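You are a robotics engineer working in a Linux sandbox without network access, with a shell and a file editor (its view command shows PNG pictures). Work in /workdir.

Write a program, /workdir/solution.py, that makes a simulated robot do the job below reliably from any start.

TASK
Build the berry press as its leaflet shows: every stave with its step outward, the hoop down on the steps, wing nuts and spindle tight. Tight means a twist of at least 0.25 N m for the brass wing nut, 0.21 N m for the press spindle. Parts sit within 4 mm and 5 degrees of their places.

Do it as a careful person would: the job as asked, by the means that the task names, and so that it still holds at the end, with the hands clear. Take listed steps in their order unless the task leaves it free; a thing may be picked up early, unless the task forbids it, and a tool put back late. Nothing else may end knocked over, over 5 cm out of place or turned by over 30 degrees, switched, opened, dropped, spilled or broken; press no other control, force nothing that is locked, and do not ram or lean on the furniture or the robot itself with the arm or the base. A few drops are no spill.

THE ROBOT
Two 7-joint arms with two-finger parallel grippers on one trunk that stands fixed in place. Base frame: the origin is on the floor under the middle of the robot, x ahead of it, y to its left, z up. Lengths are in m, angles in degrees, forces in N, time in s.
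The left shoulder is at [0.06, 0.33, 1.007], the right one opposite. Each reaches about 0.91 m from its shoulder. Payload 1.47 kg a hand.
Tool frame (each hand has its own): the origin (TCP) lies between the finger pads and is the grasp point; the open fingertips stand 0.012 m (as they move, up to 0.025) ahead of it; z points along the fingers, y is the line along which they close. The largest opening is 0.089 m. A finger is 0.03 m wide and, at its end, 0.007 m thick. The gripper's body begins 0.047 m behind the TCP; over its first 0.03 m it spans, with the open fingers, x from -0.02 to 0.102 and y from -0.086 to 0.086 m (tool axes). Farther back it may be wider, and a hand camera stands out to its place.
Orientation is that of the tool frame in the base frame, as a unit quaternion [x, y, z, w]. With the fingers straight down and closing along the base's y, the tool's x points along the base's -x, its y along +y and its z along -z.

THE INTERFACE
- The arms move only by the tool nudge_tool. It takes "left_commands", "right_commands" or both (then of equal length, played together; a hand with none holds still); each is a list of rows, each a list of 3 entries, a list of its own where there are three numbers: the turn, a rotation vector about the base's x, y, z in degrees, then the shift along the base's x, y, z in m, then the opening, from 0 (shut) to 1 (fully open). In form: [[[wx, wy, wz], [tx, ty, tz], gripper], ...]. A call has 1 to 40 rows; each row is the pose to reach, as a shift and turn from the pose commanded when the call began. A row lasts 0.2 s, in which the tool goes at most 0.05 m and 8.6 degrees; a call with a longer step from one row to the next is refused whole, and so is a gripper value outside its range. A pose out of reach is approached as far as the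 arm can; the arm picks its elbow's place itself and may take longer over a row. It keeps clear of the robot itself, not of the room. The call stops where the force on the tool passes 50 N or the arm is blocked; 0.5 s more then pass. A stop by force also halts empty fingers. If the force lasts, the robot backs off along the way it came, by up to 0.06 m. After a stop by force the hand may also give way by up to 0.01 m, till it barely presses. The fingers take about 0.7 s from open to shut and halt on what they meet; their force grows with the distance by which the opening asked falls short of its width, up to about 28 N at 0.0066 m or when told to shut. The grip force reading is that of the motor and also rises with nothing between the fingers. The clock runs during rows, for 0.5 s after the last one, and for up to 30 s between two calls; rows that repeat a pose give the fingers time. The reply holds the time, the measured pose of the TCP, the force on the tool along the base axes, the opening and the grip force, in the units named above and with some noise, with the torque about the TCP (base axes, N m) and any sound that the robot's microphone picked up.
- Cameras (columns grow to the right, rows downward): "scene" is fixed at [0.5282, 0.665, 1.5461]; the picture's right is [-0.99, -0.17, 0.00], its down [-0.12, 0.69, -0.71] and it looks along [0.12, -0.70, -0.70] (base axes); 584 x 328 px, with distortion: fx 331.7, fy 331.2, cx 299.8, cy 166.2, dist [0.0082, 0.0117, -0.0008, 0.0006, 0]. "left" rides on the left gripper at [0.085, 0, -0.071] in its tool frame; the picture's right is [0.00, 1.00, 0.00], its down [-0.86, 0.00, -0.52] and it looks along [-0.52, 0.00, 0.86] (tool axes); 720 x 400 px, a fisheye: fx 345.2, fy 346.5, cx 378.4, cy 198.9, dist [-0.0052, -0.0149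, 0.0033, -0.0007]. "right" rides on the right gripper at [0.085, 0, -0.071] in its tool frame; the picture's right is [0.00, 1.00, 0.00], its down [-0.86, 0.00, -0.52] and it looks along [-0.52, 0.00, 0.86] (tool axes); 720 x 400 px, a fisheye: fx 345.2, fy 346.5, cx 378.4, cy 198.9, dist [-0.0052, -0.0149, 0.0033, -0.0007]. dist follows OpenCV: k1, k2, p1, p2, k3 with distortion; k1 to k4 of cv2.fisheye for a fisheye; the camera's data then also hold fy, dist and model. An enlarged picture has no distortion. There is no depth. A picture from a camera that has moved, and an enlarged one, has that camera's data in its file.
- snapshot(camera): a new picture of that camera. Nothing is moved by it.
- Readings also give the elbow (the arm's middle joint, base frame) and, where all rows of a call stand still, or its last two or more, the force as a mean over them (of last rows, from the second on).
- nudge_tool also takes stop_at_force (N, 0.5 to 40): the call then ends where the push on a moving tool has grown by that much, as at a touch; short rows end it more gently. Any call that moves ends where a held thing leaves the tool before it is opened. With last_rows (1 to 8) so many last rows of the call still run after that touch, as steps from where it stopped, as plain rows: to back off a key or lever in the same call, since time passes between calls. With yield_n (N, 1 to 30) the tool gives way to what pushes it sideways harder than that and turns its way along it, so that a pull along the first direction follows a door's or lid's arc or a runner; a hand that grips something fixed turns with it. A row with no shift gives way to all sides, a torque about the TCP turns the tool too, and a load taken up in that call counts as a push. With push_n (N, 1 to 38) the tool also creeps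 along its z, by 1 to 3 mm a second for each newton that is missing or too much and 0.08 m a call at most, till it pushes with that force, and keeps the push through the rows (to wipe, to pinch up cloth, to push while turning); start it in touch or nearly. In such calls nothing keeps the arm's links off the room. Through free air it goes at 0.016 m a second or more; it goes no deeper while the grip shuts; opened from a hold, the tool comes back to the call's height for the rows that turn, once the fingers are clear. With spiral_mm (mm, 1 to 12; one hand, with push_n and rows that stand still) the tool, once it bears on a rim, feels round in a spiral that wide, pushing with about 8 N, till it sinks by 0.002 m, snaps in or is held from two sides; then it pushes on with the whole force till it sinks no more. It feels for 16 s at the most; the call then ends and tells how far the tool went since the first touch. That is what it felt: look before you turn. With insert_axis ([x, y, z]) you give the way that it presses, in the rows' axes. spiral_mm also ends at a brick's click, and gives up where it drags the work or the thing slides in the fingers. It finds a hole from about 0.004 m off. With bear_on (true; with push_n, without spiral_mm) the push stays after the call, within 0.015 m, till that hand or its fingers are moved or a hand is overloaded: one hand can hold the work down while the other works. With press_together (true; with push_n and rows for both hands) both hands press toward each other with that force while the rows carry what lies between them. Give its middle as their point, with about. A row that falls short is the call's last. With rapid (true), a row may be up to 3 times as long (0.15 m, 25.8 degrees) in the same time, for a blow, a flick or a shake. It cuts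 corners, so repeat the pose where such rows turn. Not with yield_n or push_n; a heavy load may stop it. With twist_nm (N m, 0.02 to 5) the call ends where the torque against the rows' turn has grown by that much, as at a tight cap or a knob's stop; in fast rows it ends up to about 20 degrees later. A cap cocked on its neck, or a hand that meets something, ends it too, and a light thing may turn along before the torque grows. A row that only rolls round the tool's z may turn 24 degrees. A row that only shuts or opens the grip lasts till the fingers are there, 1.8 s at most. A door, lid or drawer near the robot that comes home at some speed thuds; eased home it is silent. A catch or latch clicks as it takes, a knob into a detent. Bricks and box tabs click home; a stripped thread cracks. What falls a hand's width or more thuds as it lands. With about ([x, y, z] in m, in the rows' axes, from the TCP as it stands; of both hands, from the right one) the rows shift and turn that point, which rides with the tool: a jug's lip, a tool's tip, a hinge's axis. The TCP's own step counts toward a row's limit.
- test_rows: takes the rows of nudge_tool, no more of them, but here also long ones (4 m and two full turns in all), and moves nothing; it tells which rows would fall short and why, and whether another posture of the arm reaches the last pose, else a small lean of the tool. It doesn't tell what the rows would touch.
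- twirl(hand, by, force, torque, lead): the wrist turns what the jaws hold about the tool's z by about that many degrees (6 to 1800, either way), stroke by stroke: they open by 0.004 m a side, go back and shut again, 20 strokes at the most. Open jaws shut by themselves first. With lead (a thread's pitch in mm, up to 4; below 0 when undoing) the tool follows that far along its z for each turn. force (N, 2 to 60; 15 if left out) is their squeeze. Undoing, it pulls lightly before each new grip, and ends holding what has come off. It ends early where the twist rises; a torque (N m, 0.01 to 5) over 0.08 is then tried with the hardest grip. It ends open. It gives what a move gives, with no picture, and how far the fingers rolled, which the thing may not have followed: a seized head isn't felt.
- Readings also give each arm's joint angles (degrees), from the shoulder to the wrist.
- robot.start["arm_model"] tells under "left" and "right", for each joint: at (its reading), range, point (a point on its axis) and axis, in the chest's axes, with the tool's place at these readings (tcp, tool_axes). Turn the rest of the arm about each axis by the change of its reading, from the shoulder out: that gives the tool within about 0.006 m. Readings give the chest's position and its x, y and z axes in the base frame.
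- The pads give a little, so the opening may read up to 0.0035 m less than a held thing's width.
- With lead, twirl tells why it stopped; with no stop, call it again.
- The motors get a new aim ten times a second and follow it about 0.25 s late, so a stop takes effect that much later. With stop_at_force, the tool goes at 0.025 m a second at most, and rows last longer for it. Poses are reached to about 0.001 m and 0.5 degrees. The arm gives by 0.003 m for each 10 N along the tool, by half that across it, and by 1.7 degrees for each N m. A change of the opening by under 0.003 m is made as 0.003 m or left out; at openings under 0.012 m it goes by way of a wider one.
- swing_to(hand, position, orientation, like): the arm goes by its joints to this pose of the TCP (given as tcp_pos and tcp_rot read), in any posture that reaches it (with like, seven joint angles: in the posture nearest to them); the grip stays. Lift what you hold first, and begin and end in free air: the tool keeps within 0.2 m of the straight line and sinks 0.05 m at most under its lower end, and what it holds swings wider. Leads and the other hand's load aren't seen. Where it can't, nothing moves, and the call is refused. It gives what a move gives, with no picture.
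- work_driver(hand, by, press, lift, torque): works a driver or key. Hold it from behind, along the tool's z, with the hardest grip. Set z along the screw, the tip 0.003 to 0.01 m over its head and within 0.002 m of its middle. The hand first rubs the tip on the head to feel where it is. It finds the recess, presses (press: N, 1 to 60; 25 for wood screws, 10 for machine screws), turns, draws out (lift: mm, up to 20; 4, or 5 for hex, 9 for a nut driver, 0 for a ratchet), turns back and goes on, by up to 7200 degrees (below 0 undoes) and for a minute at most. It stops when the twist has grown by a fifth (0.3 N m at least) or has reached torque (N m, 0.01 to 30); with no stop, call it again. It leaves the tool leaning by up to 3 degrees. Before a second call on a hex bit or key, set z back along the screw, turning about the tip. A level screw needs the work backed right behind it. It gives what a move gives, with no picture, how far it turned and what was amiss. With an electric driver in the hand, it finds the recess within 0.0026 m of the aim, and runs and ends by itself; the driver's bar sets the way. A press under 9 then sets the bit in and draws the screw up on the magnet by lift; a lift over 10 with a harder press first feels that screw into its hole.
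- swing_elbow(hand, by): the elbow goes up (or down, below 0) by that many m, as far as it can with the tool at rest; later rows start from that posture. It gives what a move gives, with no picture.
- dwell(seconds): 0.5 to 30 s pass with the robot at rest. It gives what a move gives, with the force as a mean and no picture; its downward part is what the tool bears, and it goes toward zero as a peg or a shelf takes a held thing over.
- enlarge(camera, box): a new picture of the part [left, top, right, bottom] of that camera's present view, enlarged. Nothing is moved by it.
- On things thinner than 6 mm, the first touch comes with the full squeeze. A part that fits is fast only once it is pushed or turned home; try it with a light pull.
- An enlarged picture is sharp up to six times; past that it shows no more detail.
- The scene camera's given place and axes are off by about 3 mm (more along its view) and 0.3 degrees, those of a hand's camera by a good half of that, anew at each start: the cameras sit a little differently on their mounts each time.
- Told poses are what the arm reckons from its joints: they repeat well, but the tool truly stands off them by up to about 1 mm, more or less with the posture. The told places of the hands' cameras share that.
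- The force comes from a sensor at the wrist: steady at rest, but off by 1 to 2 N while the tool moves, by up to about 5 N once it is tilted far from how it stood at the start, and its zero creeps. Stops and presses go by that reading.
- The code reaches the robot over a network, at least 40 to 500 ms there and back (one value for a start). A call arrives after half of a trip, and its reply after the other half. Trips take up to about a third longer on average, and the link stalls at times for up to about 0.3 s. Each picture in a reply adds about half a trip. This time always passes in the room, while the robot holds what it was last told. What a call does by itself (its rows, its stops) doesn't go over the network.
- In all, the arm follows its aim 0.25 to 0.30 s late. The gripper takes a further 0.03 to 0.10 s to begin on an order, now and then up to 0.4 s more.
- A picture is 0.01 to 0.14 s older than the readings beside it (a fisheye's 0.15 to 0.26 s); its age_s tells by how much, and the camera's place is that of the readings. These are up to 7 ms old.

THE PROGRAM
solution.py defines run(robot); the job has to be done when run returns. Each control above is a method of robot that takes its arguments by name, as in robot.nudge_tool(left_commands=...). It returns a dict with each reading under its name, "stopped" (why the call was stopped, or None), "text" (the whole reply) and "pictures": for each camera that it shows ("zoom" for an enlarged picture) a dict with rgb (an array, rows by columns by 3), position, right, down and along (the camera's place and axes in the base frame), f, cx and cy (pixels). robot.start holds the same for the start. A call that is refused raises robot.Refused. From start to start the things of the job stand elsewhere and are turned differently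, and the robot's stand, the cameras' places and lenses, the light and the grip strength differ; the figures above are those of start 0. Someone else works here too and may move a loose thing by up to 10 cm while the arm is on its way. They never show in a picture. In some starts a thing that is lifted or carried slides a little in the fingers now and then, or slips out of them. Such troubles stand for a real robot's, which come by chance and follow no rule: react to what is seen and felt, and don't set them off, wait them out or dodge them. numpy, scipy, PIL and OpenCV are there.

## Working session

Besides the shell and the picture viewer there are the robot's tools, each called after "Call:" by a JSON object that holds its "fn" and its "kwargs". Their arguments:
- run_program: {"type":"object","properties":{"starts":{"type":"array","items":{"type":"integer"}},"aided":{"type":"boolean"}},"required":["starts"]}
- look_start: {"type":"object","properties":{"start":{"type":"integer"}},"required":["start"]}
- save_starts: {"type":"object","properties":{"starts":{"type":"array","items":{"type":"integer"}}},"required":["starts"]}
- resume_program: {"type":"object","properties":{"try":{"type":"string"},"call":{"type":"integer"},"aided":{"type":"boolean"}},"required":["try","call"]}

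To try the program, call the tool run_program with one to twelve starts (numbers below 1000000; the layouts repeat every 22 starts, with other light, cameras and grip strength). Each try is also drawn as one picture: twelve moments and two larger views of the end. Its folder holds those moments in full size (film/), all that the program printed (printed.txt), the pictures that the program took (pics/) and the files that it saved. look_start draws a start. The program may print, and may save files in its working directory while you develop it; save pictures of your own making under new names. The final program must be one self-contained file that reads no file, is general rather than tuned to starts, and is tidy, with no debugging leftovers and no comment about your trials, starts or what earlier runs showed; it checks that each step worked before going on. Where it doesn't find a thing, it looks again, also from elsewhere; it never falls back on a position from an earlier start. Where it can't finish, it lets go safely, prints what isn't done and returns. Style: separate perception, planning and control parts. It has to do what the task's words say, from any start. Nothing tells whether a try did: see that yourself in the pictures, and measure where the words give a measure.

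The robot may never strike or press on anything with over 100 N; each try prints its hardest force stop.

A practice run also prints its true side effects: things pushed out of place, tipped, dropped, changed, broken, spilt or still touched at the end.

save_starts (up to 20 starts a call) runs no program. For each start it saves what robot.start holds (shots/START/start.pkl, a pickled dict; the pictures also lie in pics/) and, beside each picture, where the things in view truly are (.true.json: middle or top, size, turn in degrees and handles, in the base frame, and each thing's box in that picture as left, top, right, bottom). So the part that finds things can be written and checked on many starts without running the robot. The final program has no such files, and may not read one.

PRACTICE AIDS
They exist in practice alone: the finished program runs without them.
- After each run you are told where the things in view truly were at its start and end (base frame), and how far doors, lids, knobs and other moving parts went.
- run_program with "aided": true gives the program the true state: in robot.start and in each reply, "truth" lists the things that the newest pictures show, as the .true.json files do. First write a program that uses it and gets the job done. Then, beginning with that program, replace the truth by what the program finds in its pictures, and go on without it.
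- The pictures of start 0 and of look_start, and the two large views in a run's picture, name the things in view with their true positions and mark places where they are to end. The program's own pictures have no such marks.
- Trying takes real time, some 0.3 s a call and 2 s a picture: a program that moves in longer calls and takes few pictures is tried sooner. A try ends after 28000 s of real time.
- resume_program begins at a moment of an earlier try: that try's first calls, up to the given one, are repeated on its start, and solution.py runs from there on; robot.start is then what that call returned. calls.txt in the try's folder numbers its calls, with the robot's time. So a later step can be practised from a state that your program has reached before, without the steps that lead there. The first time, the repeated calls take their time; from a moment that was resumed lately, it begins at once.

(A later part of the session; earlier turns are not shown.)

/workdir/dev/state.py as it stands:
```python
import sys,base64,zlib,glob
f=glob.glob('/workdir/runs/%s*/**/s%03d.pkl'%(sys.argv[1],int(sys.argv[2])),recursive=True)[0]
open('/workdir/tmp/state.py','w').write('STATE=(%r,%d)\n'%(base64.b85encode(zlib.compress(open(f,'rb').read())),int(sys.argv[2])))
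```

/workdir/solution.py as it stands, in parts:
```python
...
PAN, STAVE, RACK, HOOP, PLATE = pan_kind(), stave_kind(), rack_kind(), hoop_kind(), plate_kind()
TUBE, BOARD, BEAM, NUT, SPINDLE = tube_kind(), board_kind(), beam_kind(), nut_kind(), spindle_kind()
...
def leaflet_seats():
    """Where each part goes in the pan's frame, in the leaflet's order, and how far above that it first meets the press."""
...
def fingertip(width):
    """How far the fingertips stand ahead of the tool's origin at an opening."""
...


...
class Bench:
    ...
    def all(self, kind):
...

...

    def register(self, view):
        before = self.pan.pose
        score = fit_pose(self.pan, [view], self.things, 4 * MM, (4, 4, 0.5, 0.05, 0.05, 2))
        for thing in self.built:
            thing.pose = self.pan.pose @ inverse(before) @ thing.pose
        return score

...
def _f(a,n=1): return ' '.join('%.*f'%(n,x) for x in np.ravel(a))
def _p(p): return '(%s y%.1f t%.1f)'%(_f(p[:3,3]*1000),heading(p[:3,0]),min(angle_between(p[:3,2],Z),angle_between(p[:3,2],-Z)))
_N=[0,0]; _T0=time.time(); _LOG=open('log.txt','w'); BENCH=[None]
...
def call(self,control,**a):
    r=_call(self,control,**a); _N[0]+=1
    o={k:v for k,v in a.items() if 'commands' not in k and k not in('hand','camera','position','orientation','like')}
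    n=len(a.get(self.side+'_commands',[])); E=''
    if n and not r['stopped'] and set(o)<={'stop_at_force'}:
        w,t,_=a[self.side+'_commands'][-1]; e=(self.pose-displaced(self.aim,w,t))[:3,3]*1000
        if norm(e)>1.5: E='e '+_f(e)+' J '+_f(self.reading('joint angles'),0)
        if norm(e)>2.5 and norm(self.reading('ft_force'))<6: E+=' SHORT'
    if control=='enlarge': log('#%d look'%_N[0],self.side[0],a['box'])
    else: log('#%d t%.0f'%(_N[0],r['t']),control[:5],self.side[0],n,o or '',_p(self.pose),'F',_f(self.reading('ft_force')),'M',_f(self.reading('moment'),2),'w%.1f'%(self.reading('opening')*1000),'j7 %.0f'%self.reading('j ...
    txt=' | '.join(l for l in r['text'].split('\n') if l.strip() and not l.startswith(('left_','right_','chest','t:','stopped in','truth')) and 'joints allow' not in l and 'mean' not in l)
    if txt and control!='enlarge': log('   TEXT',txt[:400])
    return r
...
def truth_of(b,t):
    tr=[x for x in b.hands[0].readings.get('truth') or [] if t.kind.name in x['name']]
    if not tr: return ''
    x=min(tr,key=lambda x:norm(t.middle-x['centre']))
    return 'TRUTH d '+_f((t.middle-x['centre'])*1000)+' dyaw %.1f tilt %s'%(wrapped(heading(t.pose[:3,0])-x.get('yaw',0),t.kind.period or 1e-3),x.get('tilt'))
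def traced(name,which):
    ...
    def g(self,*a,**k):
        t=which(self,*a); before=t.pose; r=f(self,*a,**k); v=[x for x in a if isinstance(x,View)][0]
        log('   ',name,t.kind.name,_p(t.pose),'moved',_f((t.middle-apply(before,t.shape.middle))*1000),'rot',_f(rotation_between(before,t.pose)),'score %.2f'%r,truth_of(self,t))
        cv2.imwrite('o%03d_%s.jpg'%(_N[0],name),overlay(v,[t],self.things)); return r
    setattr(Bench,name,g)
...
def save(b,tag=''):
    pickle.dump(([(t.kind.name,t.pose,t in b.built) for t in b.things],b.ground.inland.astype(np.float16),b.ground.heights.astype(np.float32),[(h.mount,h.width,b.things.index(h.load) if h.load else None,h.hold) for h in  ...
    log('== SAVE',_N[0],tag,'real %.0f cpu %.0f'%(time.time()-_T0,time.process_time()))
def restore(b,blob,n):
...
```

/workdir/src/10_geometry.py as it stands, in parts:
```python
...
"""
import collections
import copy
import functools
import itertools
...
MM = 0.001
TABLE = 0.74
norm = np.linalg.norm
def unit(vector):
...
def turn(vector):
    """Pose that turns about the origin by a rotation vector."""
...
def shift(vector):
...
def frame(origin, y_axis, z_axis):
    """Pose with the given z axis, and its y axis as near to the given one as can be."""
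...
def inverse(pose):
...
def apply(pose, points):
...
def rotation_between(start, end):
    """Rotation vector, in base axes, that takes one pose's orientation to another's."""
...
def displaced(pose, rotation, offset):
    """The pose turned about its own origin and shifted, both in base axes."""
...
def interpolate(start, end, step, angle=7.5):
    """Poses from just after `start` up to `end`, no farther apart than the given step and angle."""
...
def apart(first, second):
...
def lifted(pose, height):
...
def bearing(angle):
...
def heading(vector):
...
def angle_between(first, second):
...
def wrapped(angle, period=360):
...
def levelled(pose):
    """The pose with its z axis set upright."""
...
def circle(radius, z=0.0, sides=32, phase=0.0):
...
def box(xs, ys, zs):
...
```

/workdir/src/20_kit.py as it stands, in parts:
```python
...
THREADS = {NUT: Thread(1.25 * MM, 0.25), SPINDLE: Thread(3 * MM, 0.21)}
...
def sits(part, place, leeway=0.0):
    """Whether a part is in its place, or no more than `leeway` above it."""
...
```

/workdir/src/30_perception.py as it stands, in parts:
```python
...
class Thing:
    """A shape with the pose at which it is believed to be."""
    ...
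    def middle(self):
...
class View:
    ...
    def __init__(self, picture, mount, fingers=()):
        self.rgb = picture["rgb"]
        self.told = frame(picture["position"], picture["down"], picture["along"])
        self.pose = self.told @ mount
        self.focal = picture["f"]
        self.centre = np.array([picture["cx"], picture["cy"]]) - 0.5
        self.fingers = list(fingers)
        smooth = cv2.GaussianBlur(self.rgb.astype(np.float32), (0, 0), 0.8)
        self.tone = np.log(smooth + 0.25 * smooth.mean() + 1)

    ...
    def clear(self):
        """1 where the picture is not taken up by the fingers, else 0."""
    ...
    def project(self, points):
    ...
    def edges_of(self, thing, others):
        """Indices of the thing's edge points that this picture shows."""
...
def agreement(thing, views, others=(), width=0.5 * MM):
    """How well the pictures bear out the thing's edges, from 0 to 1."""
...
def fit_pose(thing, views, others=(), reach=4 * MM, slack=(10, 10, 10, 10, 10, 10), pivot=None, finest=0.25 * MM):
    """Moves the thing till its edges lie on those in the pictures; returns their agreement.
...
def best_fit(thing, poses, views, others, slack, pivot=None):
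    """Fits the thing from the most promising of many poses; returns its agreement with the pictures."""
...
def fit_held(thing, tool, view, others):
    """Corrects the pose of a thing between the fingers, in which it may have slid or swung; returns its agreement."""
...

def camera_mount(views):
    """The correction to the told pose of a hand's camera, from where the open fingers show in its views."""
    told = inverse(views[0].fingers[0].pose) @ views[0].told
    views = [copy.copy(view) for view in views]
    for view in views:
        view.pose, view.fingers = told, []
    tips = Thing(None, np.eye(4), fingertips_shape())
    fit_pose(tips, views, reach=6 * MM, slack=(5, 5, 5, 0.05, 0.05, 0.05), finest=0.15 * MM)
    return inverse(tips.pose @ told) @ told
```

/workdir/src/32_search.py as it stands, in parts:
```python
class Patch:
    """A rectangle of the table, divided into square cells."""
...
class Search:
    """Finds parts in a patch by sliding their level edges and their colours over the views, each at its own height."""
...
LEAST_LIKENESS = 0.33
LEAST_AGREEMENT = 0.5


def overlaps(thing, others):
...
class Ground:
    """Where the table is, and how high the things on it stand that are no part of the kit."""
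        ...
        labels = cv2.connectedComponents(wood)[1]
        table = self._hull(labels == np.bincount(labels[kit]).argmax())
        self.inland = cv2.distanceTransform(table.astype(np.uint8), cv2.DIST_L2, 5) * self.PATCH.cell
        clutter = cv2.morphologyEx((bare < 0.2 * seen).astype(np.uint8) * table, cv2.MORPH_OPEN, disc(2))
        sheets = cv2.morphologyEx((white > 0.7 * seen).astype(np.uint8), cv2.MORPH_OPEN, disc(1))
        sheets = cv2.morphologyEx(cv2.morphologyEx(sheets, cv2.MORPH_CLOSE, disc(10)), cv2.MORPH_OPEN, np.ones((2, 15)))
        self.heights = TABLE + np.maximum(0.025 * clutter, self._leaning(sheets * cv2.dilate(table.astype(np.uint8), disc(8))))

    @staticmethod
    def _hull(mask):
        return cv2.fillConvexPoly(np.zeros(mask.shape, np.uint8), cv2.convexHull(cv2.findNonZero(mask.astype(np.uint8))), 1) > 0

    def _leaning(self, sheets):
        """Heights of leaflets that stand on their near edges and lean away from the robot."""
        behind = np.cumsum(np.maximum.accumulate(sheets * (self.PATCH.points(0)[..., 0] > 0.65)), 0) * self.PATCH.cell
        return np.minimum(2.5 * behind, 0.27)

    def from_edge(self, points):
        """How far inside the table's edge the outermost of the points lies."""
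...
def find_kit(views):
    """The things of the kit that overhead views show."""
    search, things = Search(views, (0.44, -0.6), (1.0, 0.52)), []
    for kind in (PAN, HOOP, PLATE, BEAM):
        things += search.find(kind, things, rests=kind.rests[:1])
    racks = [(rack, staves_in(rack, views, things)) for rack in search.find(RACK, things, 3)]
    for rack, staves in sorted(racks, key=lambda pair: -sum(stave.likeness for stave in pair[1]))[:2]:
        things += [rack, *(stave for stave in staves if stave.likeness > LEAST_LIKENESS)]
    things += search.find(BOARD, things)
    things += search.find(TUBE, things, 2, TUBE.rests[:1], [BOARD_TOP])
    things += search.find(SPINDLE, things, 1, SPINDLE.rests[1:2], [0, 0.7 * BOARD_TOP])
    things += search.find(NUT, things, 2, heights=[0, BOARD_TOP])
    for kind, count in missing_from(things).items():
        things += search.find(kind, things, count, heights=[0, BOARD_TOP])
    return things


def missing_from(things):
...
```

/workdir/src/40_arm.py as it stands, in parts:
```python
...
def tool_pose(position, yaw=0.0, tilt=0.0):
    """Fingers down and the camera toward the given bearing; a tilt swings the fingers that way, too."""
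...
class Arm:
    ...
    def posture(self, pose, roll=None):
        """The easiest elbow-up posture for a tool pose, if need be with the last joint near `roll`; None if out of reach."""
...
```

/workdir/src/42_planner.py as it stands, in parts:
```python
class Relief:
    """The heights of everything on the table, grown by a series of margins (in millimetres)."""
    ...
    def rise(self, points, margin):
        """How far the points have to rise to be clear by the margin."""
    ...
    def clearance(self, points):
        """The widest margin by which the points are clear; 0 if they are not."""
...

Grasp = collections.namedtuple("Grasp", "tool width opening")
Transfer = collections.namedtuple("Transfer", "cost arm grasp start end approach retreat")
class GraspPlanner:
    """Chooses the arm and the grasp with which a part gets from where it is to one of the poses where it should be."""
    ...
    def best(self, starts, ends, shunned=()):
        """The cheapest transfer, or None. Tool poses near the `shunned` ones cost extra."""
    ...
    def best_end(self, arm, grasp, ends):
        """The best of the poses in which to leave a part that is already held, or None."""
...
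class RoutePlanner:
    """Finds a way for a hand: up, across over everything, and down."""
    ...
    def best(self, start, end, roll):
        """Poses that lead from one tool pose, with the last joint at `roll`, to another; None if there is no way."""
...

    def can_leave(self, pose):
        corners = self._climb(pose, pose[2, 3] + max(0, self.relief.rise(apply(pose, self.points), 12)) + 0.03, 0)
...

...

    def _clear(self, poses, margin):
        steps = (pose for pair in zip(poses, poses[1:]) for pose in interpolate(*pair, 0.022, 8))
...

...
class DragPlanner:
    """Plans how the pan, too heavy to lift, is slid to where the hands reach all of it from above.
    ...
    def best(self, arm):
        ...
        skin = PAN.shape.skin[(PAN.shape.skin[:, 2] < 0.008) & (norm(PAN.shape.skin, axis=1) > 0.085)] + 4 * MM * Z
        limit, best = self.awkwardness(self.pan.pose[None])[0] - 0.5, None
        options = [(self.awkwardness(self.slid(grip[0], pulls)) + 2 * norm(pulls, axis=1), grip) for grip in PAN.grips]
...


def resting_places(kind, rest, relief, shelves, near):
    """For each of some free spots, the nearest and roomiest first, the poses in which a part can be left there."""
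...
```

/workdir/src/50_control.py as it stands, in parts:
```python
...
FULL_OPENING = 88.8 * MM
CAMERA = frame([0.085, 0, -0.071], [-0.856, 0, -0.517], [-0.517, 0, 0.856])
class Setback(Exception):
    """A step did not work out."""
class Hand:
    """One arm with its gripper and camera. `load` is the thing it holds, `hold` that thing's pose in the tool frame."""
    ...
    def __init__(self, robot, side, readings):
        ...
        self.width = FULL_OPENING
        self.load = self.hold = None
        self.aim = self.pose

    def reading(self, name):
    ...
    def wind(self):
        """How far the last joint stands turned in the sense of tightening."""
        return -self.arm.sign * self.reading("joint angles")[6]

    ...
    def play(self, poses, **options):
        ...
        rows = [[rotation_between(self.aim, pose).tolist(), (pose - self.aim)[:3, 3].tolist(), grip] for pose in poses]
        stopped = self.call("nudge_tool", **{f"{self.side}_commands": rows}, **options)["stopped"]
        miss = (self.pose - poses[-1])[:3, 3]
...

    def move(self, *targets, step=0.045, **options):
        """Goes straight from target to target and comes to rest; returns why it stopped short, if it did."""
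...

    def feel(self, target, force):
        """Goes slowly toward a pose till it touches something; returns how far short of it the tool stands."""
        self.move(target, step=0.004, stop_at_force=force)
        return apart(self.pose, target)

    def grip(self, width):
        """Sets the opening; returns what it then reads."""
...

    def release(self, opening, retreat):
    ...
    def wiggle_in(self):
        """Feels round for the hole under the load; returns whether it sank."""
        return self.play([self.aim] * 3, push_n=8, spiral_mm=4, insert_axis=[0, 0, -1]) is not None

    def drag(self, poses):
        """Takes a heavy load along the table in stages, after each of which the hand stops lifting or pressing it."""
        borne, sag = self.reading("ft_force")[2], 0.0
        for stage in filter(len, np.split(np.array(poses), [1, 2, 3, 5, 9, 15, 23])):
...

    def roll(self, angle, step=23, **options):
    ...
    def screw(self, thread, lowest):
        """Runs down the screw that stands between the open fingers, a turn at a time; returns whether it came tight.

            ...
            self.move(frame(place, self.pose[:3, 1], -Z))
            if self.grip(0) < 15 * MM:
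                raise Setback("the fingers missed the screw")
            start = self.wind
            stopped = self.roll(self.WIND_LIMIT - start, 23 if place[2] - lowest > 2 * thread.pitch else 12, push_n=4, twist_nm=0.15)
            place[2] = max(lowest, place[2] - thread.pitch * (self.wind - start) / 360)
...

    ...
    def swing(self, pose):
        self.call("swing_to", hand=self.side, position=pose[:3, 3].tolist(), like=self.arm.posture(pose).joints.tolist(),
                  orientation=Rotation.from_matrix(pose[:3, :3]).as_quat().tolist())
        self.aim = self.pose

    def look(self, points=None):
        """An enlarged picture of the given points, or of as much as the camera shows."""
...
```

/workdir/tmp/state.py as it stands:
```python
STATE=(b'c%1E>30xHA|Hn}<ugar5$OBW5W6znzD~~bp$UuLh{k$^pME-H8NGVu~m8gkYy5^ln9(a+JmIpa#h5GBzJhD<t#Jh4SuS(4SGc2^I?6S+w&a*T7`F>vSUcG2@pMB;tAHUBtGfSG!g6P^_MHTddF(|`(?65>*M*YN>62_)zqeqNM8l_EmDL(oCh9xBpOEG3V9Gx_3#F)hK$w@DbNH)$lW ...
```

```bash
cd /workdir && cat > src/60_job.py <<'E'
# ======================================================================================================================
# The job
# ======================================================================================================================

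HOVER = 25 * MM


class Impasse(Exception):
    """The job cannot be finished."""


class Bench:
    """The two hands, and what is known of the things on the table. `built` has each fitted part's pose in the pan's frame."""

    SURVEY = {"left": [(0.69, 0.36), (0.54, 0.27), (0.69, 0.15), (0.54, 0.05)],
              "right": [(0.54, -0.44), (0.69, -0.36), (0.54, -0.22), (0.69, -0.12)]}
    SECOND_SURVEY = {"left": [(0.6, 0.48), (0.75, 0.27), (0.46, 0.16), (0.62, 0.02)],
                     "right": [(0.62, -0.55), (0.75, -0.42), (0.46, -0.32), (0.75, -0.24), (0.6, -0.08)]}

    def __init__(self, robot):
        readings = dict(robot.start)
        self.hands = [Hand(robot, side, readings) for side in ("left", "right")]
        self.arms = [hand.arm for hand in self.hands]
        self.things, self.built, self.ground = [], {}, None

    def loose(self, kind=None):
        return [thing for thing in self.things if thing not in self.built and kind in (None, thing.kind)]

    @property
    def pan(self):
        return self.loose(PAN)[0]

    def relief(self, *without):
        """The heights of all things but the given ones, and of the hands that hold any of them."""
        busy = [hand.gripper for hand in self.hands if hand.load and hand.load not in without]
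        return Relief(self.ground, [thing for thing in self.things if thing not in without] + busy)

    @staticmethod
    def rest_pose(hand):
        return tool_pose([0.48, 0.42 * hand.arm.sign, 1.05], 0, 10)

    @staticmethod
    def overhead(hand, x, y):
        """Tool pose that has the camera high over a spot, or as near to that as the arm gets."""
        pose = tool_pose(Z * 0, 0, 31 + 60 * max(0, 0.69 - x))
        return hand.arm.within_reach(shift([x, y, 1.16] - apply(pose, CAMERA[:3, 3])) @ pose)

    def travel(self, hand, end):
        """Takes a hand over everything to a pose, or to as near above it as is clear."""
        relief, points = self.relief(hand.load), hand.points
        end = hand.arm.within_reach(lifted(end, max(0, relief.rise(apply(end, points), 5))))
        if apart(hand.pose, end) < 2 * MM and norm(rotation_between(hand.pose, end)) < 1.5:
            return
        planner = RoutePlanner(relief, hand.arm, points)
        route = planner.best(hand.pose, end, hand.reading("joint angles")[6])
        if route is None:
            hand.move(*planner.way_up(hand.pose), step=0.005, stop_at_force=15)
            hand.swing(tool_pose([0.52, 0.25 * hand.arm.sign, 1.12], 0, 10))
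            route = planner.best(hand.pose, end, hand.reading("joint angles")[6])
        if route is None:
            raise Setback("there is no clear way for the hand")
        roomy, tight = planner.split(route) if hand.load else (route, [])
        if hand.move(*roomy) or apart(hand.pose, roomy[-1]) > 0.012:
            raise Setback("the hand was held up on its way")
        if tight and hand.move(*tight, step=0.005, stop_at_force=7):
            hand.move(roomy[-1], step=0.01)

    def use(self, arm):
        """Gets the other hand out of the way; returns the hand of the arm."""
        for hand in self.hands:
            if hand.arm is not arm and not hand.load:
                self.travel(hand, self.rest_pose(hand))
        return self.hands[self.arms.index(arm)]

    def views_over(self, hand, spots):
        views = []
        hand.width = FULL_OPENING
        for spot in spots:
            if self.ground:
                self.travel(hand, self.overhead(hand, *spot))
            else:
                hand.move(self.overhead(hand, *spot))
            views.append(hand.look())
        return views

    def survey(self, spots):
        return [view for hand in self.hands if not hand.load for view in self.views_over(self.use(hand.arm), spots[hand.side])]

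    def take_stock(self):
        """Calibrates the cameras and finds all parts of the kit."""
        waiting = list(self.hands)
        for hand in self.hands * 2:
            with contextlib.suppress(Setback):
                if hand in waiting:
                    hand.swing(self.overhead(hand, *self.SURVEY[hand.side][0]))
                    waiting.remove(hand)
        views = []
        for hand in self.hands:
            own = self.views_over(hand, self.SURVEY[hand.side])
            hand.move(self.rest_pose(hand))
            hand.mount = camera_mount(own)
            for view in own:
                view.pose = view.told @ hand.mount
            views += own
        self.things = find_kit(views)
        if missing_from(self.things):
            for hand in self.hands:
                views += self.views_over(hand, self.SECOND_SURVEY[hand.side])
                hand.move(self.rest_pose(hand))
            self.things = find_kit(views)
        if missing_from(self.things):
            raise Impasse("not found: " + ", ".join(kind.name for kind in missing_from(self.things)))
        self.ground = Ground(views, self.things)

    def locate(self, part, place):
        """Finds a part again, first around a place and then all over the table."""
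        hand = min((hand for hand in self.hands if not hand.load), key=lambda hand: norm(place - hand.arm.shoulder))
        spots = [(max(place[0] + dx, 0.46), place[1] + dy * hand.arm.sign) for dx, dy in ((-0.1, -0.06), (0.02, 0.07))]
        found = track(Search(self.views_over(self.use(hand.arm), spots), place - 0.27, place + 0.27), self.loose(), self.things, part)
        for spots in (self.SURVEY, self.SECOND_SURVEY):
            found = found or track(Search(self.survey(spots), *WORK_AREA), self.loose(), self.things, part)
        self.follow_pan()
        if not found:
            raise Impasse(f"the {part.kind.name} is not to be found")

    def follow_pan(self):
        self.pan.pose = levelled(self.pan.pose)
        for part, place in self.built.items():
            part.pose = self.pan.pose @ place

    def register(self, view):
        """Corrects the pose of the press to what a view shows."""
        pan, before, slack = self.pan, self.pan.pose, (4, 4, 0.5, 0.05, 0.05, 0.7)
        score = fit_pose(pan, [view], self.things, 4 * MM, slack)
        if score < LEAST_AGREEMENT:
            nudged = [displaced(before, Z * yaw, [x, y, 0]) for x, y, yaw in box(*[np.linspace(-0.012, 0.012, 5)] * 2, (-4, 0, 4))]
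            score = best_fit(pan, nudged, [view], self.things, slack)
        if score < LEAST_AGREEMENT:
            pan.pose = before
        self.follow_pan()
        return score

    def measure(self, hand, view):
        """Finds how the load sits in a hand; returns whether that is much as it was thought to be."""
        part, before = hand.load, hand.load.pose
        fit_held(part, hand.pose, view, self.things)
        hand.hold = inverse(hand.pose) @ part.pose
        return norm(apply(part.pose - before, part.shape.corners), axis=1).max() < 5 * MM


class Handler:
    """Takes parts up, puts them down, and recovers from setbacks."""

    ATTEMPTS = 9

    def __init__(self, bench):
        self.bench = bench
        self.part = self.origin = None
        self.shunned = []

    def persist(self, step, *arguments):
        """Repeats a step till it reports success; after a setback, the part in question is put down and found again."""
        setback = None
        for _ in range(self.ATTEMPTS):
            try:
                if setback:
                    self.recover()
                setback = None
                if step(*arguments):
                    self.shunned.clear()
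                    return
            except Setback as error:
                setback = error
                print(f"Setback: {setback}.")
        raise Impasse(setback or "a step did not come off")

    def recover(self):
        for hand in self.bench.hands:
            if hand.load is self.part:
                self.put_aside(hand)
        place = self.part.middle
        if self.origin is not None:
            self.part.pose, self.origin = self.origin, None
        self.bench.locate(self.part, place)

    def plan(self, part, ends, entry, arms=None):
        return GraspPlanner(self.bench.relief(part), arms or self.bench.arms, part.kind, entry).best([part.pose], ends, self.shunned)

    def grasp(self, part, transfer):
        """Closes a hand on a part, after a close look at it; returns that hand."""
        self.part, self.origin = part, part.pose
        hand, grasp = self.bench.use(transfer.arm), transfer.grasp
        hand.width = max(0.06, grasp.opening)
        self.bench.travel(hand, transfer.start @ grasp.tool @ transfer.approach)
        if refit(part, [hand.look(apply(part.pose, part.shape.corners))], self.bench.things) < LEAST_AGREEMENT:
            raise Setback(f"the {part.kind.name} is not where it was")
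        tool = part.pose @ inverse(self.origin) @ transfer.start @ grasp.tool
        hand.width = grasp.opening
        before = tool @ transfer.approach
        hand.move(lifted(before, max(0, hand.pose[2, 3] - before[2, 3])))
        hand.move(before, tool, step=0.005, stop_at_force=7)
        if apart(hand.pose, tool) > 3.5 * MM or not -4.5 * MM < hand.grip(0) - grasp.width < 2 * MM:
            self.shunned.append(tool)
            hand.release(grasp.opening, transfer.approach)
            raise Setback(f"the fingers did not get round the {part.kind.name}")
        hand.load, hand.grasp = part, grasp
        hand.hold = shift(apply(inverse(hand.pose), tool[:3, 3]) * [1, 0, 1]) @ inverse(grasp.tool)
        return hand

    def take(self, part, transfer):
        hand = self.grasp(part, transfer)
        if hand.move(lifted(hand.aim, 0.04), step=0.01):
            raise Setback(f"the {part.kind.name} is stuck")
        return hand

    def let_go(self, hand, retreat):
        self.origin = None
        hand.release(hand.grasp.opening, retreat)

    def put_down(self, hand, end, retreat):
        self.bench.travel(hand, lifted(end, HOVER) @ inverse(hand.hold))
        if not self.bench.measure(hand, hand.look()):
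            self.bench.travel(hand, lifted(end, HOVER) @ inverse(hand.hold))
        tool = end @ inverse(hand.hold)
        hand.feel(tool, 4, beyond=0.012)
        self.let_go(hand, retreat)

    def put_aside(self, hand):
        """Leaves the load of a hand on a free spot of the table."""
        self.part, kind = hand.load, hand.load.kind
        relief = self.bench.relief(hand.load)
        planner, grasp = GraspPlanner(relief, [hand.arm], kind, HOVER), hand.grasp._replace(tool=inverse(hand.hold))
        for rest in steady_rests(kind):
            end = planner.best_end(hand.arm, grasp, sum(resting_places(kind, rest, relief, hand.arm, 10), []))
            if end is not None:
                return self.put_down(hand, end, shift(-Z * GraspPlanner.VIEWING))
        raise Impasse(f"there is no room to put the {kind.name} down")

    def ferry(self, part, ends, entry):
        """Moves a part that cannot go straight to its place to where it is easier to take."""
        transfer = plan_ferry(self.bench.relief(part), self.bench.arms, part, ends, entry, self.shunned)
        if transfer is None:
            self.part = part
            raise Setback(f"there is no way to take the {part.kind.name}")
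        self.put_down(self.take(part, transfer), transfer.end, transfer.retreat)


class Assembly:
    """Goes through the steps of the leaflet."""

    def __init__(self, robot):
        self.bench = Bench(robot)
        self.handler = Handler(self.bench)
        self.seats = leaflet_seats()

    def build(self):
        self.bench.take_stock()
        for step in (self.lift_beam, self.draw_pan_near, self.lay_beam_aside):
            self.handler.persist(step)
        while self.seats:
            self.handler.persist(self.install, self.seats[0])
            if self.seats[0].kind in THREADS:
                self.handler.persist(self.tighten, self.seats[0], self.handler.part)
            self.seats.pop(0)

    def withdraw(self):
        """Puts down what is still held and takes both hands clear."""
        for hand in self.bench.hands:
            with contextlib.suppress(Setback, Impasse):
                if hand.load:
                    self.handler.put_aside(hand)
            with contextlib.suppress(Setback):
                self.bench.travel(hand, self.bench.rest_pose(hand))

    def lift_beam(self):
        """Holds the beam out of the pan's way."""
        beam = self.bench.loose(BEAM)[0]
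        for arm in self.bench.arms:
            transfer = self.handler.plan(beam, [beam.pose], 0.06, [arm])
            if transfer:
                hand = self.handler.take(beam, transfer)
                self.bench.travel(hand, tool_pose([0.68, 0.31 * arm.sign, 0.92], 0 if abs(heading(hand.pose[:3, 0])) < 150 else 180))
                break
        return True

    def draw_pan_near(self):
        """Gives the pan a pull toward where the hands reach all of it; returns True once none is needed."""
        bench, pan = self.bench, self.bench.pan
        hand = next(hand for hand in bench.hands[::-1] if not hand.load)
        relief = bench.relief(pan, *(other.load for other in bench.hands))
        pull = DragPlanner(relief, bench.arms, pan, bench.loose(STAVE)).best(hand.arm)
        if pull is None or self.pulls == 3:
            return True
        transfer, way = pull
        self.handler.grasp(pan, transfer)
        self.pulls += 1
        with contextlib.suppress(Setback):
            hand.drag([pose @ inverse(hand.hold) for pose in way[1:]])
        self.handler.let_go(hand, transfer.retreat)
        bench.locate(pan, pan.middle)
        return False

    def lay_beam_aside(self):
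        for hand in self.bench.hands:
            if hand.load:
                self.handler.put_aside(self.bench.use(hand.arm))
        return True

    def candidates(self, seat):
        """The loose parts for a seat, the fittest first: each hand serves the seats on its own side."""
        pan, (left, right) = self.bench.pan, self.bench.arms

        def leftness(point):
            return norm(point - right.shoulder) - norm(point - left.shoulder)

        def unfitness(part):
            distance = norm((part.middle - pan.pose[:3, 3])[:2])
            return distance > 0.1, (part.middle[1] > pan.pose[1, 3]) != (match.middle[1] > pan.pose[1, 3]), part.pose[2, 2] < 0.9, distance

        parts = sorted(self.bench.loose(seat.kind), key=lambda part: leftness(part.middle))
        places = [leftness((pan.pose @ other.pose)[:3, 3]) for other in self.seats if other.kind is seat.kind]
        match = parts[sum(place < places[0] for place in places)]
        return sorted(parts, key=unfitness)

    def install(self, seat):
        """Brings a part to its seat, or a stage nearer; returns whether it now sits there."""
        bench, handler = self.bench, self.handler
        place, parts = bench.pan.pose @ seat.pose, self.candidates(seat)
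        if any(self.accept(seat, part) for part in parts):
            return True
        if seat.kind is HOOP and apart(parts[0].pose, place) < 0.02:
            self.press_down(parts[0])
            return self.inspect(seat, parts[0])
        twins = [turn(Z * angle) for angle in range(0, 360, 20)] if seat.kind in THREADS else seat.kind.twins
        ends, entry = [lifted(place, seat.gap) @ twin for twin in twins], seat.entry - seat.gap + HOVER
        for part in parts[:1 if norm((parts[0].middle - bench.pan.pose[:3, 3])[:2]) < 0.1 else 4]:
            transfer = handler.plan(part, ends, entry)
            if transfer:
                hand = handler.take(part, transfer)
                self.insert(hand, seat, inverse(bench.pan.pose) @ transfer.end, entry)
                handler.let_go(hand, transfer.retreat)
                return self.inspect(hand, seat, part)
        handler.ferry(parts[0], ends, entry)
        return False

    def insert(self, hand, seat, place, entry):
        """Lowers the load of a hand from the height `entry` to a place in the pan's frame."""
        bench = self.bench
        for _ in range(4):
            bench.travel(hand, lifted(bench.pan.pose @ place, entry) @ inverse(hand.hold))
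            view = hand.look()
            bench.register(view)
            if not bench.measure(hand, view):
                continue
            tool, beyond = bench.pan.pose @ place @ inverse(hand.hold), 5 * MM * (seat.gap < 0.01)
            for _ in range(2):
                if hand.feel(tool, 5, beyond) < 3.5 * MM:
                    return
                sank = hand.wiggle_in()
                if (hand.pose - tool)[2, 3] < 3.5 * MM:
                    return
                if not sank:
                    break
                tool = lifted(hand.pose, (tool - hand.pose)[2, 3])
            hand.move(lifted(hand.pose, entry - (hand.pose - tool)[2, 3]), step=0.008)
        raise Setback(f"{seat.name} did not go in")

    def inspect(self, hand, seat, part):
        """Looks how a part that was let go over its seat has settled; returns True if it sits there."""
        bench, view = self.bench, hand.look()
        bench.register(view)
        if fit_seated(part, bench.pan.pose @ seat.pose, seat.gap + 0.008, view, bench.things) < LEAST_AGREEMENT or not self.accept(seat, part):
            raise Setback(f"{seat.name} is not seen in its place")
        return True

    def accept(self, seat, part):
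        """Counts a part as built in if it sits in its seat, or on its thread."""
        bench = self.bench
        if not sits(part, bench.pan.pose @ seat.pose, seat.gap + 3 * MM if seat.kind in THREADS else 0):
            return False
        self.handler.part, bench.built[part] = part, inverse(bench.pan.pose) @ part.pose
        return True

    def press_down(self, hoop):
        """Presses with shut fingers on the high side of a hoop that has stuck on the staves; returns the hand."""
        self.handler.part = hoop
        rim = max(apply(hoop.pose, circle(0.0775, 0.016)), key=lambda point: point[2])
        poses = [frame(rim + Z * fingertip(0), sign * (rim - hoop.middle), -Z) for sign in (1, -1)]
        arm, tool = easiest(self.bench.arms, poses)
        hand = self.bench.use(arm)
        hand.grip(0)
        self.bench.travel(hand, lifted(tool, HOVER))
        hand.feel(tool, 15, beyond=0.03)
        hand.move(lifted(hand.aim, 0.06), step=0.02)
        hand.grip(0.06)
        return hand

    def tighten(self, seat, part):
        """Screws a part down from above; returns whether it ended tight on its seat."""
        bench, thread = self.bench, THREADS[seat.kind]
        width, span = seat.kind.grips[0][2], np.ptp(part.shape.corners[:, 0])
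        stance = tool_pose(Z * (3.5 * MM + fingertip(width)))
        arm, tool = easiest(bench.arms, [levelled(part.pose) @ twin @ stance for twin in seat.kind.twins])
        hand = bench.use(arm)
        hand.width = span + 10 * MM
        bench.travel(hand, lifted(tool, 0.05))
        self.inspect(hand, seat, part)
        place = bench.pan.pose @ seat.pose
        tool = min((levelled(part.pose) @ twin @ stance for twin in seat.kind.twins), key=lambda pose: norm(pose - hand.pose))
        if hand.feel(tool, 7) > 3.5 * MM:
            raise Setback(f"the fingers did not get round {seat.name}")
        tight = hand.screw(thread, (place @ stance)[2, 3])
        hand.move(lifted(hand.aim, 0.05), step=0.02)
        return self.inspect(hand, seat, part) and tight and sits(part, bench.pan.pose @ seat.pose)


def run(robot):
    assembly = Assembly(robot)
    try:
        assembly.build()
        print("The berry press is built.")
    except (Setback, Impasse) as reason:
        print(f"Stopped, because {reason}. Not done: {', '.join(seat.name for seat in assembly.seats)}.")
    finally:
        assembly.withdraw()
E
python - <<'E'
p='src/60_job.py'; s=open(p).read()
s=s.replace('''        self.seats = leaflet_seats()
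''','''        self.seats = leaflet_seats()
        self.pulls = 0
''')
s=s.replace('''            self.press_down(parts[0])
            return self.inspect(seat, parts[0])''','''            return self.inspect(self.press_down(parts[0]), seat, parts[0])''')
s=s.replace("HOVER = 25 * MM\n\n\n","")
s=s.replace('''        for hand in self.bench.hands:
            with contextlib.suppress(Setback, Impasse):''','''        for hand in self.bench.hands if self.bench.ground else ():
            with contextlib.suppress(Setback, Impasse):''')
open(p,'w').write(s)
p='src/10_geometry.py'; s=open(p).read()
s=s.replace("import collections\n","import collections\nimport contextlib\n")
open(p,'w').write(s)
p='src/50_control.py'; s=open(p).read()
a=s.index('    def feel('); b=s.index('    def grip(')
s=s[:a]+'''    def feel(self, target, force, beyond=0.0):
        """Comes slowly down on a pose, and `beyond` it, till it touches; returns how high above the pose the tool stands."""
        self.move(lifted(target, (self.aim - target)[2, 3]))
        self.move(lifted(target, -beyond), step=0.004, stop_at_force=force)
        return (self.pose - target)[2, 3]

'''+s[b:]
s=s.replace("self.load = self.hold = None","self.load = self.hold = self.grasp = None")
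s=s.replace('''            if self.grip(0) < 15 * MM:
                raise Setback("the fingers missed the screw")
''','''            if self.grip(0) < 15 * MM:
                self.grip(opening)
                break
''')
open(p,'w').write(s)
p='src/30_perception.py'; s=open(p).read()
s=s.replace('''def camera_mount(views):''','''def fit_seated(thing, place, leeway, view, others):
    """Finds a thing that has settled in its place or up to `leeway` above it, maybe turned; returns its agreement."""
    base = frame(place[:3, 3], thing.pose[:3, 1], Z)
    yaws = range(0, 180, 12) if thing.kind in THREADS else [0]
    poses = [lifted(base, height) @ turn(Z * yaw) for height in np.arange(0, leeway, 4 * MM) for yaw in yaws]
    if thing.kind is HOOP:
        poses += [lifted(base, 1.3 * MM * lean) @ turn(bearing(angle) * lean) for lean in (4, 8) for angle in range(0, 360, 45)]
    lean = 0.4 if thing.kind in THREADS else 1
    return best_fit(thing, poses, [view], others, (0.6, 0.6, 2, lean, lean, 6), place)


def camera_mount(views):''')
open(p,'w').write(s)
p='src/32_search.py'; s=open(p).read()
s=s.replace("LEAST_AGREEMENT = 0.5\n","LEAST_AGREEMENT = 0.5\nWORK_AREA = (0.44, -0.6), (1.0, 0.52)\n")
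s=s.replace("Search(views, (0.44, -0.6), (1.0, 0.52))","Search(views, *WORK_AREA)")
open(p,'w').write(s)
p='src/40_arm.py'; s=open(p).read()
s=s.replace('''    @staticmethod
    def _shoulder_angles''','''    def within_reach(self, pose):
        """The pose, drawn in toward the shoulder as far as it takes to reach it."""
        toward = unit((self.shoulder + 0.4 * X - pose[:3, 3]) * [1, 1, 0])
        return next(filter(self.posture, (shift(toward * pull) @ pose for pull in np.arange(0, 0.3, 0.004))), pose)

    @staticmethod
    def _shoulder_angles''')
s+='''def easiest(arms, poses):
    """The arm, and the one of the tool poses, at which there is the least strain."""
    def strain(choice):
        postures = [choice[0].posture(lifted(choice[1], height)) for height in (0, 0.05)]
        return sum(posture.strain if posture else 100 for posture in postures)

    return min(itertools.product(arms, poses), key=strain)


'''
open(p,'w').write(s)
p='src/42_planner.py'; s=open(p).read()
s=s.replace('''Grasp = collections.namedtuple(''','''HOVER = 25 * MM
Grasp = collections.namedtuple(''')
a=s.index('    def can_leave('); b=s.index('    def _clear(')
s=s[:a]+'''    def split(self, route):
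        """A route divided into the part that is well clear of everything, and the tight end of it."""
        tail = [route[-1]]
        for count in range(len(route) - 1, 0, -1):
            for pose in interpolate(route[count], route[count - 1], 0.005):
                if self.relief.rise(apply(tail[-1], self.points), 12) <= 0:
                    return [*route[:count], tail[-1]], [*route[count:]] * (len(tail) > 1)
                tail.append(pose)
        return route[:1], route[1:]

    def way_up(self, pose):
        return self._climb(pose, pose[2, 3] + max(0, self.relief.rise(apply(pose, self.points), 12)) + 0.03, 0)

    def can_leave(self, pose):
        return self._clear(self.way_up(pose), min(3, self.relief.clearance(apply(pose, self.points))))

    def _climb(self, pose, height, inward):
        """The corners of a way up that leans toward the shoulder where the arm would get too short."""
        corners = [pose]
        for level in np.linspace(pose[2, 3], height, int((height - pose[2, 3]) / 0.02) + 2)[1:]:
            lower, straight = pose, lifted(pose, level - pose[2, 3])
            pose = self.arm.within_reach(straight)
            if apart(pose, straight):
                corners.append(lower)
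        return [*corners, pose, shift(self.arm.inward(pose) * inward) @ pose]

'''+s[b:]
a=s.index('def resting_places(')
s=s[:a]+'''def steady_rests(kind):
    """The ways in which a part can safely be left on the table, the handiest first."""
    return {TUBE: kind.rests[1:], SPINDLE: kind.rests[1:2]}.get(kind, kind.rests)


def resting_places(kind, rest, relief, arm, count):
    """For each of some free spots, the roomiest and handiest for an arm first, the poses in which a part can be left there."""
    def awkwardness(spot):
        crowding = max(0, relief.rise(circle(0.03) + spot, 20)) + max(0, relief.rise(circle(0.06, 0.04) + spot, 20))
        return norm((spot - arm.shoulder - 0.4 * X)[:2]) + 2 * crowding + max(0, 0.08 - relief.ground.from_edge(spot))

    spots = [spot for spot in Patch((0.5, -0.55), (0.88, 0.4), 0.02).points(TABLE).reshape(-1, 3) if relief.ground.from_edge(spot) > 0.035]
    skin, places = kind.shape.skin[::5], {}
    for spot in sorted(spots, key=awkwardness):
        if len(places) < count and all(norm(spot - other) > 0.035 for other in places):
            poses = [shift(spot - TABLE * Z) @ turn(Z * yaw) @ rest for yaw in range(0, 360, 20)]
            poses = [pose for pose in poses if relief.ground.from_edge(apply(pose, kind.shape.corners)) > 0 and relief.rise(apply(pose, skin), 12) < 2 * MM]
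            if poses:
                places[tuple(spot)] = poses
    return list(places.values())


def plan_ferry(relief, arms, part, ends, entry, shunned):
    """A transfer to a free spot from which a part can go on to one of the ends, else just to a handier one; or None."""
    kind, fallback = part.kind, None
    arm = min(arms, key=lambda arm: norm(part.middle + ends[0][:3, 3] - 2 * arm.shoulder))
    for rest in steady_rests(kind):
        for poses in resting_places(kind, rest, relief, arm, 5):
            poses = [pose for pose in poses if pose[0, 2] < 0.3 and norm(apply(pose - part.pose, kind.shape.middle)) > 0.03]
            first = GraspPlanner(relief, arms, kind, HOVER).best([part.pose], poses, shunned)
            if first and GraspPlanner(relief, arms, kind, entry).best([first.end], ends):
                return first
            fallback = fallback or first
        if fallback:
            break
    return fallback


'''
s=s.replace("self.awkwardness(self.pan.pose[None])[0] - 0.5","self.awkwardness(self.pan.pose[None])[0] - 1.5")
open(p,'w').write(s)
p='src/40_arm.py'; s=open(p).read()
s=s.replace('''        """The pose, drawn in toward the shoulder as far as it takes to reach it."""
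        toward = unit((self.shoulder + 0.4 * X - pose[:3, 3]) * [1, 1, 0])
        return next(filter(self.posture, (shift(toward * pull) @ pose''','''        """The pose, drawn in toward the shoulder as far as it takes to reach it."""
        return next(filter(self.posture, (shift(self.inward(pose) * pull) @ pose''')
s=s.replace('''    def within_reach(''','''    def inward(self, pose):
        return unit((self.shoulder + 0.4 * X - pose[:3, 3]) * [1, 1, 0])

    def within_reach(''')
open(p,'w').write(s)
E
cat > dev/trace.py <<'E'
import pickle,time,traceback,os,builtins
def _f(a,n=1): return ' '.join('%.*f'%(n,x) for x in np.ravel(a))
def _p(p): return '(%s y%.1f t%.1f)'%(_f(p[:3,3]*1000),heading(p[:3,0]),min(angle_between(p[:3,2],Z),angle_between(p[:3,2],-Z)))
_N=[0,0]; _T0=time.time(); _LOG=open('log.txt','w'); A=[None]
def log(*a): builtins.print(*a,file=_LOG,flush=True)
def print(*a):
    log('!! PRINT',_N[0],*a)
    if A[0].bench.ground: save('print')
_call=Hand.call
def call(self,control,**a):
    r=_call(self,control,**a); _N[0]+=1
    o={k:v for k,v in a.items() if 'commands' not in k and k not in('hand','camera','position','orientation','like','insert_axis')}
    n=len(a.get(self.side+'_commands',[])); E=''
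    if n and not r['stopped'] and set(o)<={'stop_at_force'}:
        w,t,_=a[self.side+'_commands'][-1]; e=(self.pose-displaced(self.aim,w,t))[:3,3]*1000
        if norm(e)>2: E='e '+_f(e)
        if norm(e)>3.5 and norm(self.reading('ft_force'))<6: E+=' SHORT J '+_f(self.reading('joint angles'),0)
    if control=='enlarge': log('#%d look'%_N[0],self.side[0],a['box'])
    else: log('#%d t%.0f'%(_N[0],r['t']),control[:5],self.side[0],n,o or '',_p(self.pose),'F',_f(self.reading('ft_force')),'M',_f(self.reading('moment'),2),'w%.1f'%(self.reading('opening')*1000),'j7 %.0f'%self.reading('joint angles')[6],E,(r['stopped'] or '').split('): ')[-1][:45])
    txt=' | '.join(l for l in r['text'].split('\n') if l.strip() and not l.startswith(('left_','right_','chest','t:','stopped in','truth')) and 'joints allow' not in l and 'mean' not in l)
    if txt and control!='enlarge': log('   TEXT',txt[:400])
    return r
Hand.call=call
def overlay(view,things,others):
    im=view.rgb[:,:,::-1].copy()
    for t in things:
        for u in view.project(apply(t.pose,t.shape.points[view.edges_of(t,others)])): cv2.circle(im,tuple(np.round(u*16).astype(int)),14,(0,255,0),-1,cv2.LINE_AA,4)
    return im
def truth_of(t):
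    tr=[x for x in A[0].bench.hands[0].readings.get('truth') or [] if t.kind.name in x['name']]
    if not tr: return ''
    x=min(tr,key=lambda x:norm(t.middle-x['centre']))
    return 'TRUTH d '+_f((t.middle-x['centre'])*1000)+' dyaw %.1f tilt %s'%(wrapped(heading(t.pose[:3,0])-x.get('yaw',0),t.kind.period or 1e-3),x.get('tilt'))
def traced(f,name,which,view):
    def g(*a,**k):
        t=which(a); before=t.pose; r=f(*a,**k); v=view(a)
        if _N[1]: return r
        log('   ',name,t.kind.name,_p(t.pose),'moved',_f((t.middle-apply(before,t.shape.middle))*1000),'rot',_f(rotation_between(before,t.pose)),'score %.2f'%r,truth_of(t))
        cv2.imwrite('o%03d_%s.jpg'%(_N[0],name),overlay(v,[t],A[0].bench.things),[1,80]); return r
    return g
refit=traced(refit,'refit',lambda a:a[0],lambda a:a[1][0]); fit_held=traced(fit_held,'held',lambda a:a[0],lambda a:a[2]); fit_seated=traced(fit_seated,'seated',lambda a:a[0],lambda a:a[3])
Bench.register=traced(Bench.register,'register',lambda a:a[0].pan,lambda a:a[1])
_track=track
def track(search,movable,things,wanted):
    old={t:t.middle for t in movable}; _N[1]=1; r=_track(search,movable,things,wanted); _N[1]=0
    for t in movable:
        if t is wanted or norm(t.middle-old[t])>.004: log('    TRACK',t.kind.name,'*'*(t is wanted),_p(t.pose),'moved',_f((t.middle-old[t])*1000),'like %.2f'%t.likeness,truth_of(t))
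    cv2.imwrite('o%03d_track.jpg'%_N[0],np.hstack([overlay(v,movable,things) for v in search.views[:2]]),[1,80]); return r
track=_track
KINDS={k.name:k for k in (PAN,STAVE,RACK,HOOP,PLATE,TUBE,BOARD,BEAM,NUT,SPINDLE)}
def save(tag=''):
    b=A[0].bench
    pickle.dump(([(t.kind.name,t.pose,t in b.built) for t in b.things],b.ground.inland.astype(np.float16),b.ground.heights.astype(np.float32),[(h.mount,h.width,b.things.index(h.load) if h.load else None,h.hold) for h in b.hands]),open('s%03d.pkl'%_N[0],'wb'))
    if tag!='print': log('== SAVE',_N[0],tag,'real %.0f cpu %.0f'%(time.time()-_T0,time.process_time()))
def restore(b,blob,n):
    import base64,zlib
    th,inl,h,hs=pickle.loads(zlib.decompress(base64.b85decode(blob))); b.ground=Ground.__new__(Ground); b.ground.inland,b.ground.heights=inl.astype(float),h
    b.things=[Thing(KINDS[k],p) for k,p,_ in th]; b.built={t:inverse(th[0][1])@t.pose for t,x in zip(b.things,th) if x[2]}
    for hand,(m,w,l,ho) in zip(b.hands,hs): hand.mount,hand.width,hand.load,hand.hold=m,w,None if l is None else b.things[l],ho
    _N[0]=n
_persist=Handler.persist
def persist(self,step,*a):
    if step.__name__=='lift_beam':
        save('survey'); log('FOUND',[(t.kind.name,_p(t.pose),round(t.likeness,2)) for t in self.bench.things if t.kind is not STAVE],'staves',_f([t.likeness for t in self.bench.loose(STAVE)],2))
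    if 'STATE' in globals() and self.bench.built and not a: return
    _persist(self,step,*a); save(step.__name__+' '+(a[0].name if a else ''))
Handler.persist=persist
_init=Assembly.__init__
def init(self,robot):
    _init(self,robot); A[0]=self
    if 'STATE' in globals(): self.bench.take_stock=lambda:restore(self.bench,*STATE)
    if 'FIRST' in globals(): self.seats=self.seats[FIRST:]
Assembly.__init__=init
_run=run
def run(robot):
    try: _run(robot)
    except Exception: log('!! '+traceback.format_exc())
    builtins.print(' '*3000)
E
cat > tmp/x.py <<'E'
FIRST=17
def wrench(self,twist):
    for _ in range(25):
        if self.wind>self.WIND_LIMIT+8: break
        self.roll(3)
        if self.reading('moment')[2]>=.75: return True
    return False
Hand.wrench=wrench
E
./build.sh dev/trace.py tmp/state.py tmp/x.py && python -m pyflakes solution.py 2>&1 | head
```

```text
1997 solution.py
python3.13: No module named pyflakes
```

Call:
{"fn": "resume_program", "kwargs": {"try": "016_start28", "call": 126, "aided": true}}

```text
start 28: the program ran to its end; ended at 1014 s after 285 calls; force stops 0; side effects: none; picture: runs/018_start28/film.png
truly, at the start (base frame, m): berry press pan middle [0.73, 0.1, 0.825], turned -90.0 degrees; oak stave middle [0.572, 0.427, 0.8], turned -3.0 degrees; oak stave middle [0.569, 0.379, 0.8], turned -3.0 degrees; oak stave middle [0.567, 0.331, 0.8], turned -3.0 degrees; oak stave middle [0.628, 0.424, 0.8], turned -3.0 degrees; oak stave middle [0.625, 0.376, 0.8], turned -3.0 degrees; oak stave middle [0.623, 0.328, 0.8], turned -3.0 degrees; oak stave middle [0.56, -0.079, 0.8], turned 178.0 degrees; oak stave middle [0.559, -0.127, 0.8], turned 178.0 degrees; oak stave middle [0.557, -0.175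, 0.8], turned 178.0 degrees; oak stave middle [0.616, -0.081, 0.8], turned 178.0 degrees; oak stave middle [0.615, -0.129, 0.8], turned 178.0 degrees; oak stave middle [0.613, -0.177, 0.8], turned 178.0 degrees; steel hoop middle [0.808, 0.349, 0.748], turned 115.0 degrees; round pressing plate middle [0.761, -0.131, 0.766], turned -129.0 degrees; oak cross beam middle [0.572, 0.089, 0.754], turned -94.0 degrees
truly, at the end (base frame, m): berry press pan middle [0.594, 0.051, 0.825], turned -52.0 degrees; oak stave middle [0.572, 0.427, 0.8], turned -3.0 degrees; oak stave middle [0.569, 0.379, 0.8], turned -3.0 degrees; oak stave middle [0.567, 0.331, 0.8], turned -3.0 degrees; oak stave middle [0.628, 0.424, 0.8], turned -3.0 degrees; oak stave middle [0.625, 0.376, 0.8], turned -3.0 degrees; oak stave middle [0.623, 0.328, 0.8], turned -3.0 degrees; oak stave middle [0.56, -0.079, 0.8], turned 178.0 degrees; oak stave middle [0.559, -0.127, 0.8], turned 178.0 degrees; oak stave middle [0.557, -0.175, 0.8], turned 178.0 degrees; oak stave middle [0.616, -0.081, 0.8], turned 178.0 degrees; oak stave middle [0.615, -0.129, 0.8], turned 178.0 degrees; oak stave middle [0.613, -0.177, 0.8], turned 178.0 degrees; steel hoop middle [0.808, 0.349, 0.748], turned 115.0 degrees; round pressing plate middle [0.601, 0.056, 0.782], turned -95.0 degrees; oak cross beam middle [0.601, 0.057, 0.884], turned -52.0 degrees
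```

```bash
cd /workdir && cat > dev/sum.py <<'E'
import sys,re,glob,os
for d in sorted(sum((glob.glob(f'/workdir/runs/{a}*') for a in sys.argv[1].split(',')),[])):
    print('=====',d.split('/')[-1]); out=[]; V=int(os.environ.get('V',0)); odd=False; quiet=[]
    for l in open(d+'/log.txt'):
        l=l.rstrip(); m=re.search(r'\(([-\d. ]+) y.*M (\S+) (\S+) (\S+) w(\S+) j7 (\S+)',l); n=l.split(' ')[0]
        if l.startswith('== SAVE'):
            if odd or V or 'tighten' in l: print(' '.join(quiet)+'\n'*bool(quiet)+l[8:].replace('install ',''),'|',' '.join(out)); quiet=[]
            else: quiet.append(l.split()[2])
            out=[]; odd=False
        elif l.startswith('!!'): out.append('\n   '+l[3:]+'\n   '); odd=True
        elif 'twist_nm' in l: out.append('z%s%s'%(m[1].split()[2],'*' if 'torque' in l else ''))
        elif m and re.match(r'#\d+ t\d+ nudge . 1 ',l): out.append(m[4].replace('0.','.'))
        elif 'spiral_mm' in l: out.append(n+'SPIRAL'+('+' if 'sank' in l else '-')); odd=True
        elif 'SHORT' in l: out.append(n+'SHORT'); odd=True
        elif 'TRACK' in l: out.append('\n'+l+'\n   '); odd|='pan *' not in l
        elif 'score' in l:
            s=float(re.search(r'score (\S+)',l)[1]); mv=max(abs(float(x)) for x in re.search(r'moved (.*) rot',l)[1].split()); k=l.split()[0]
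            out.append('%s%.2f'%(k[:3],s)+('(%.0fmm)'%mv if mv>3 else '')); odd|=s<.62 or mv>3 and k!='seated'
        elif 'TEXT' in l and 'since the first' not in l: out.append('['+l[8:110]+']'); odd=True
        elif m and re.search('passed|blocked|force on the tool (is|was)',l): out.append(n+l[-46:]); odd=True
        elif not l.startswith(('#',' ','FOUND')) or l.startswith('  File'): out.append('\n'+l); odd=True
    print(' '.join(quiet),' '.join(out))
E
V=1 python dev/sum.py 018
```

```text
===== 018_start28
126 survey real 0 cpu 1 | 
141 wing nut 1 real 41 cpu 6 | ref0.99 reg0.82 hel0.93 reg0.84 sea0.96
219 tighten wing nut 1 real 260 cpu 8 | reg0.89 sea0.98 z927.2 z927.3 z925.4 #162SHORT z924.2 z925.1 z924.1 z923.0 z922.6 z922.4 z921.2 z920.9 z920.4* .15 .16 .22 .26 .26 .41 .48 .53 .61 .61 .82 reg0.92 sea0.94(8mm)
233 wing nut 2 real 292 cpu 12 | ref0.97 reg0.85 hel0.96 reg0.85 sea0.98
309 tighten wing nut 2 real 504 cpu 14 | reg0.82 sea0.98 z924.5 #243SHORT z925.0 #248SHORT z924.0 z923.4 z923.9 z921.8 #268SHORT z922.0 #273SHORT z921.9 #278SHORT z921.8 #283SHORT z920.9 #288SHORT z919.9 #293SHORT z919.7* .20 .29 .36 .40 .43 .51 .58 .72 .65 .85 reg0.89 sea0.94(8mm)
322 spindle real 543 cpu 20 | ref0.87 reg0.90 hel0.89 reg0.84 sea0.85(37mm)
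410 tighten spindle real 769 cpu 27 | reg0.88 sea0.95 z936.9 z935.0 z933.7 z931.4 z931.3 z929.2 z927.7 z926.6 z924.9 z924.1 reg0.87 sea0.91(11mm) reg0.84 sea0.93 -.01 z928.1 z927.1* .04 .10 .10 .15 .20 .23 .25 .30 .33 .36 .37 .41 .38 1.00 reg0.88 sea0.93
 
   PRINT 410 The berry press is built.
   
```

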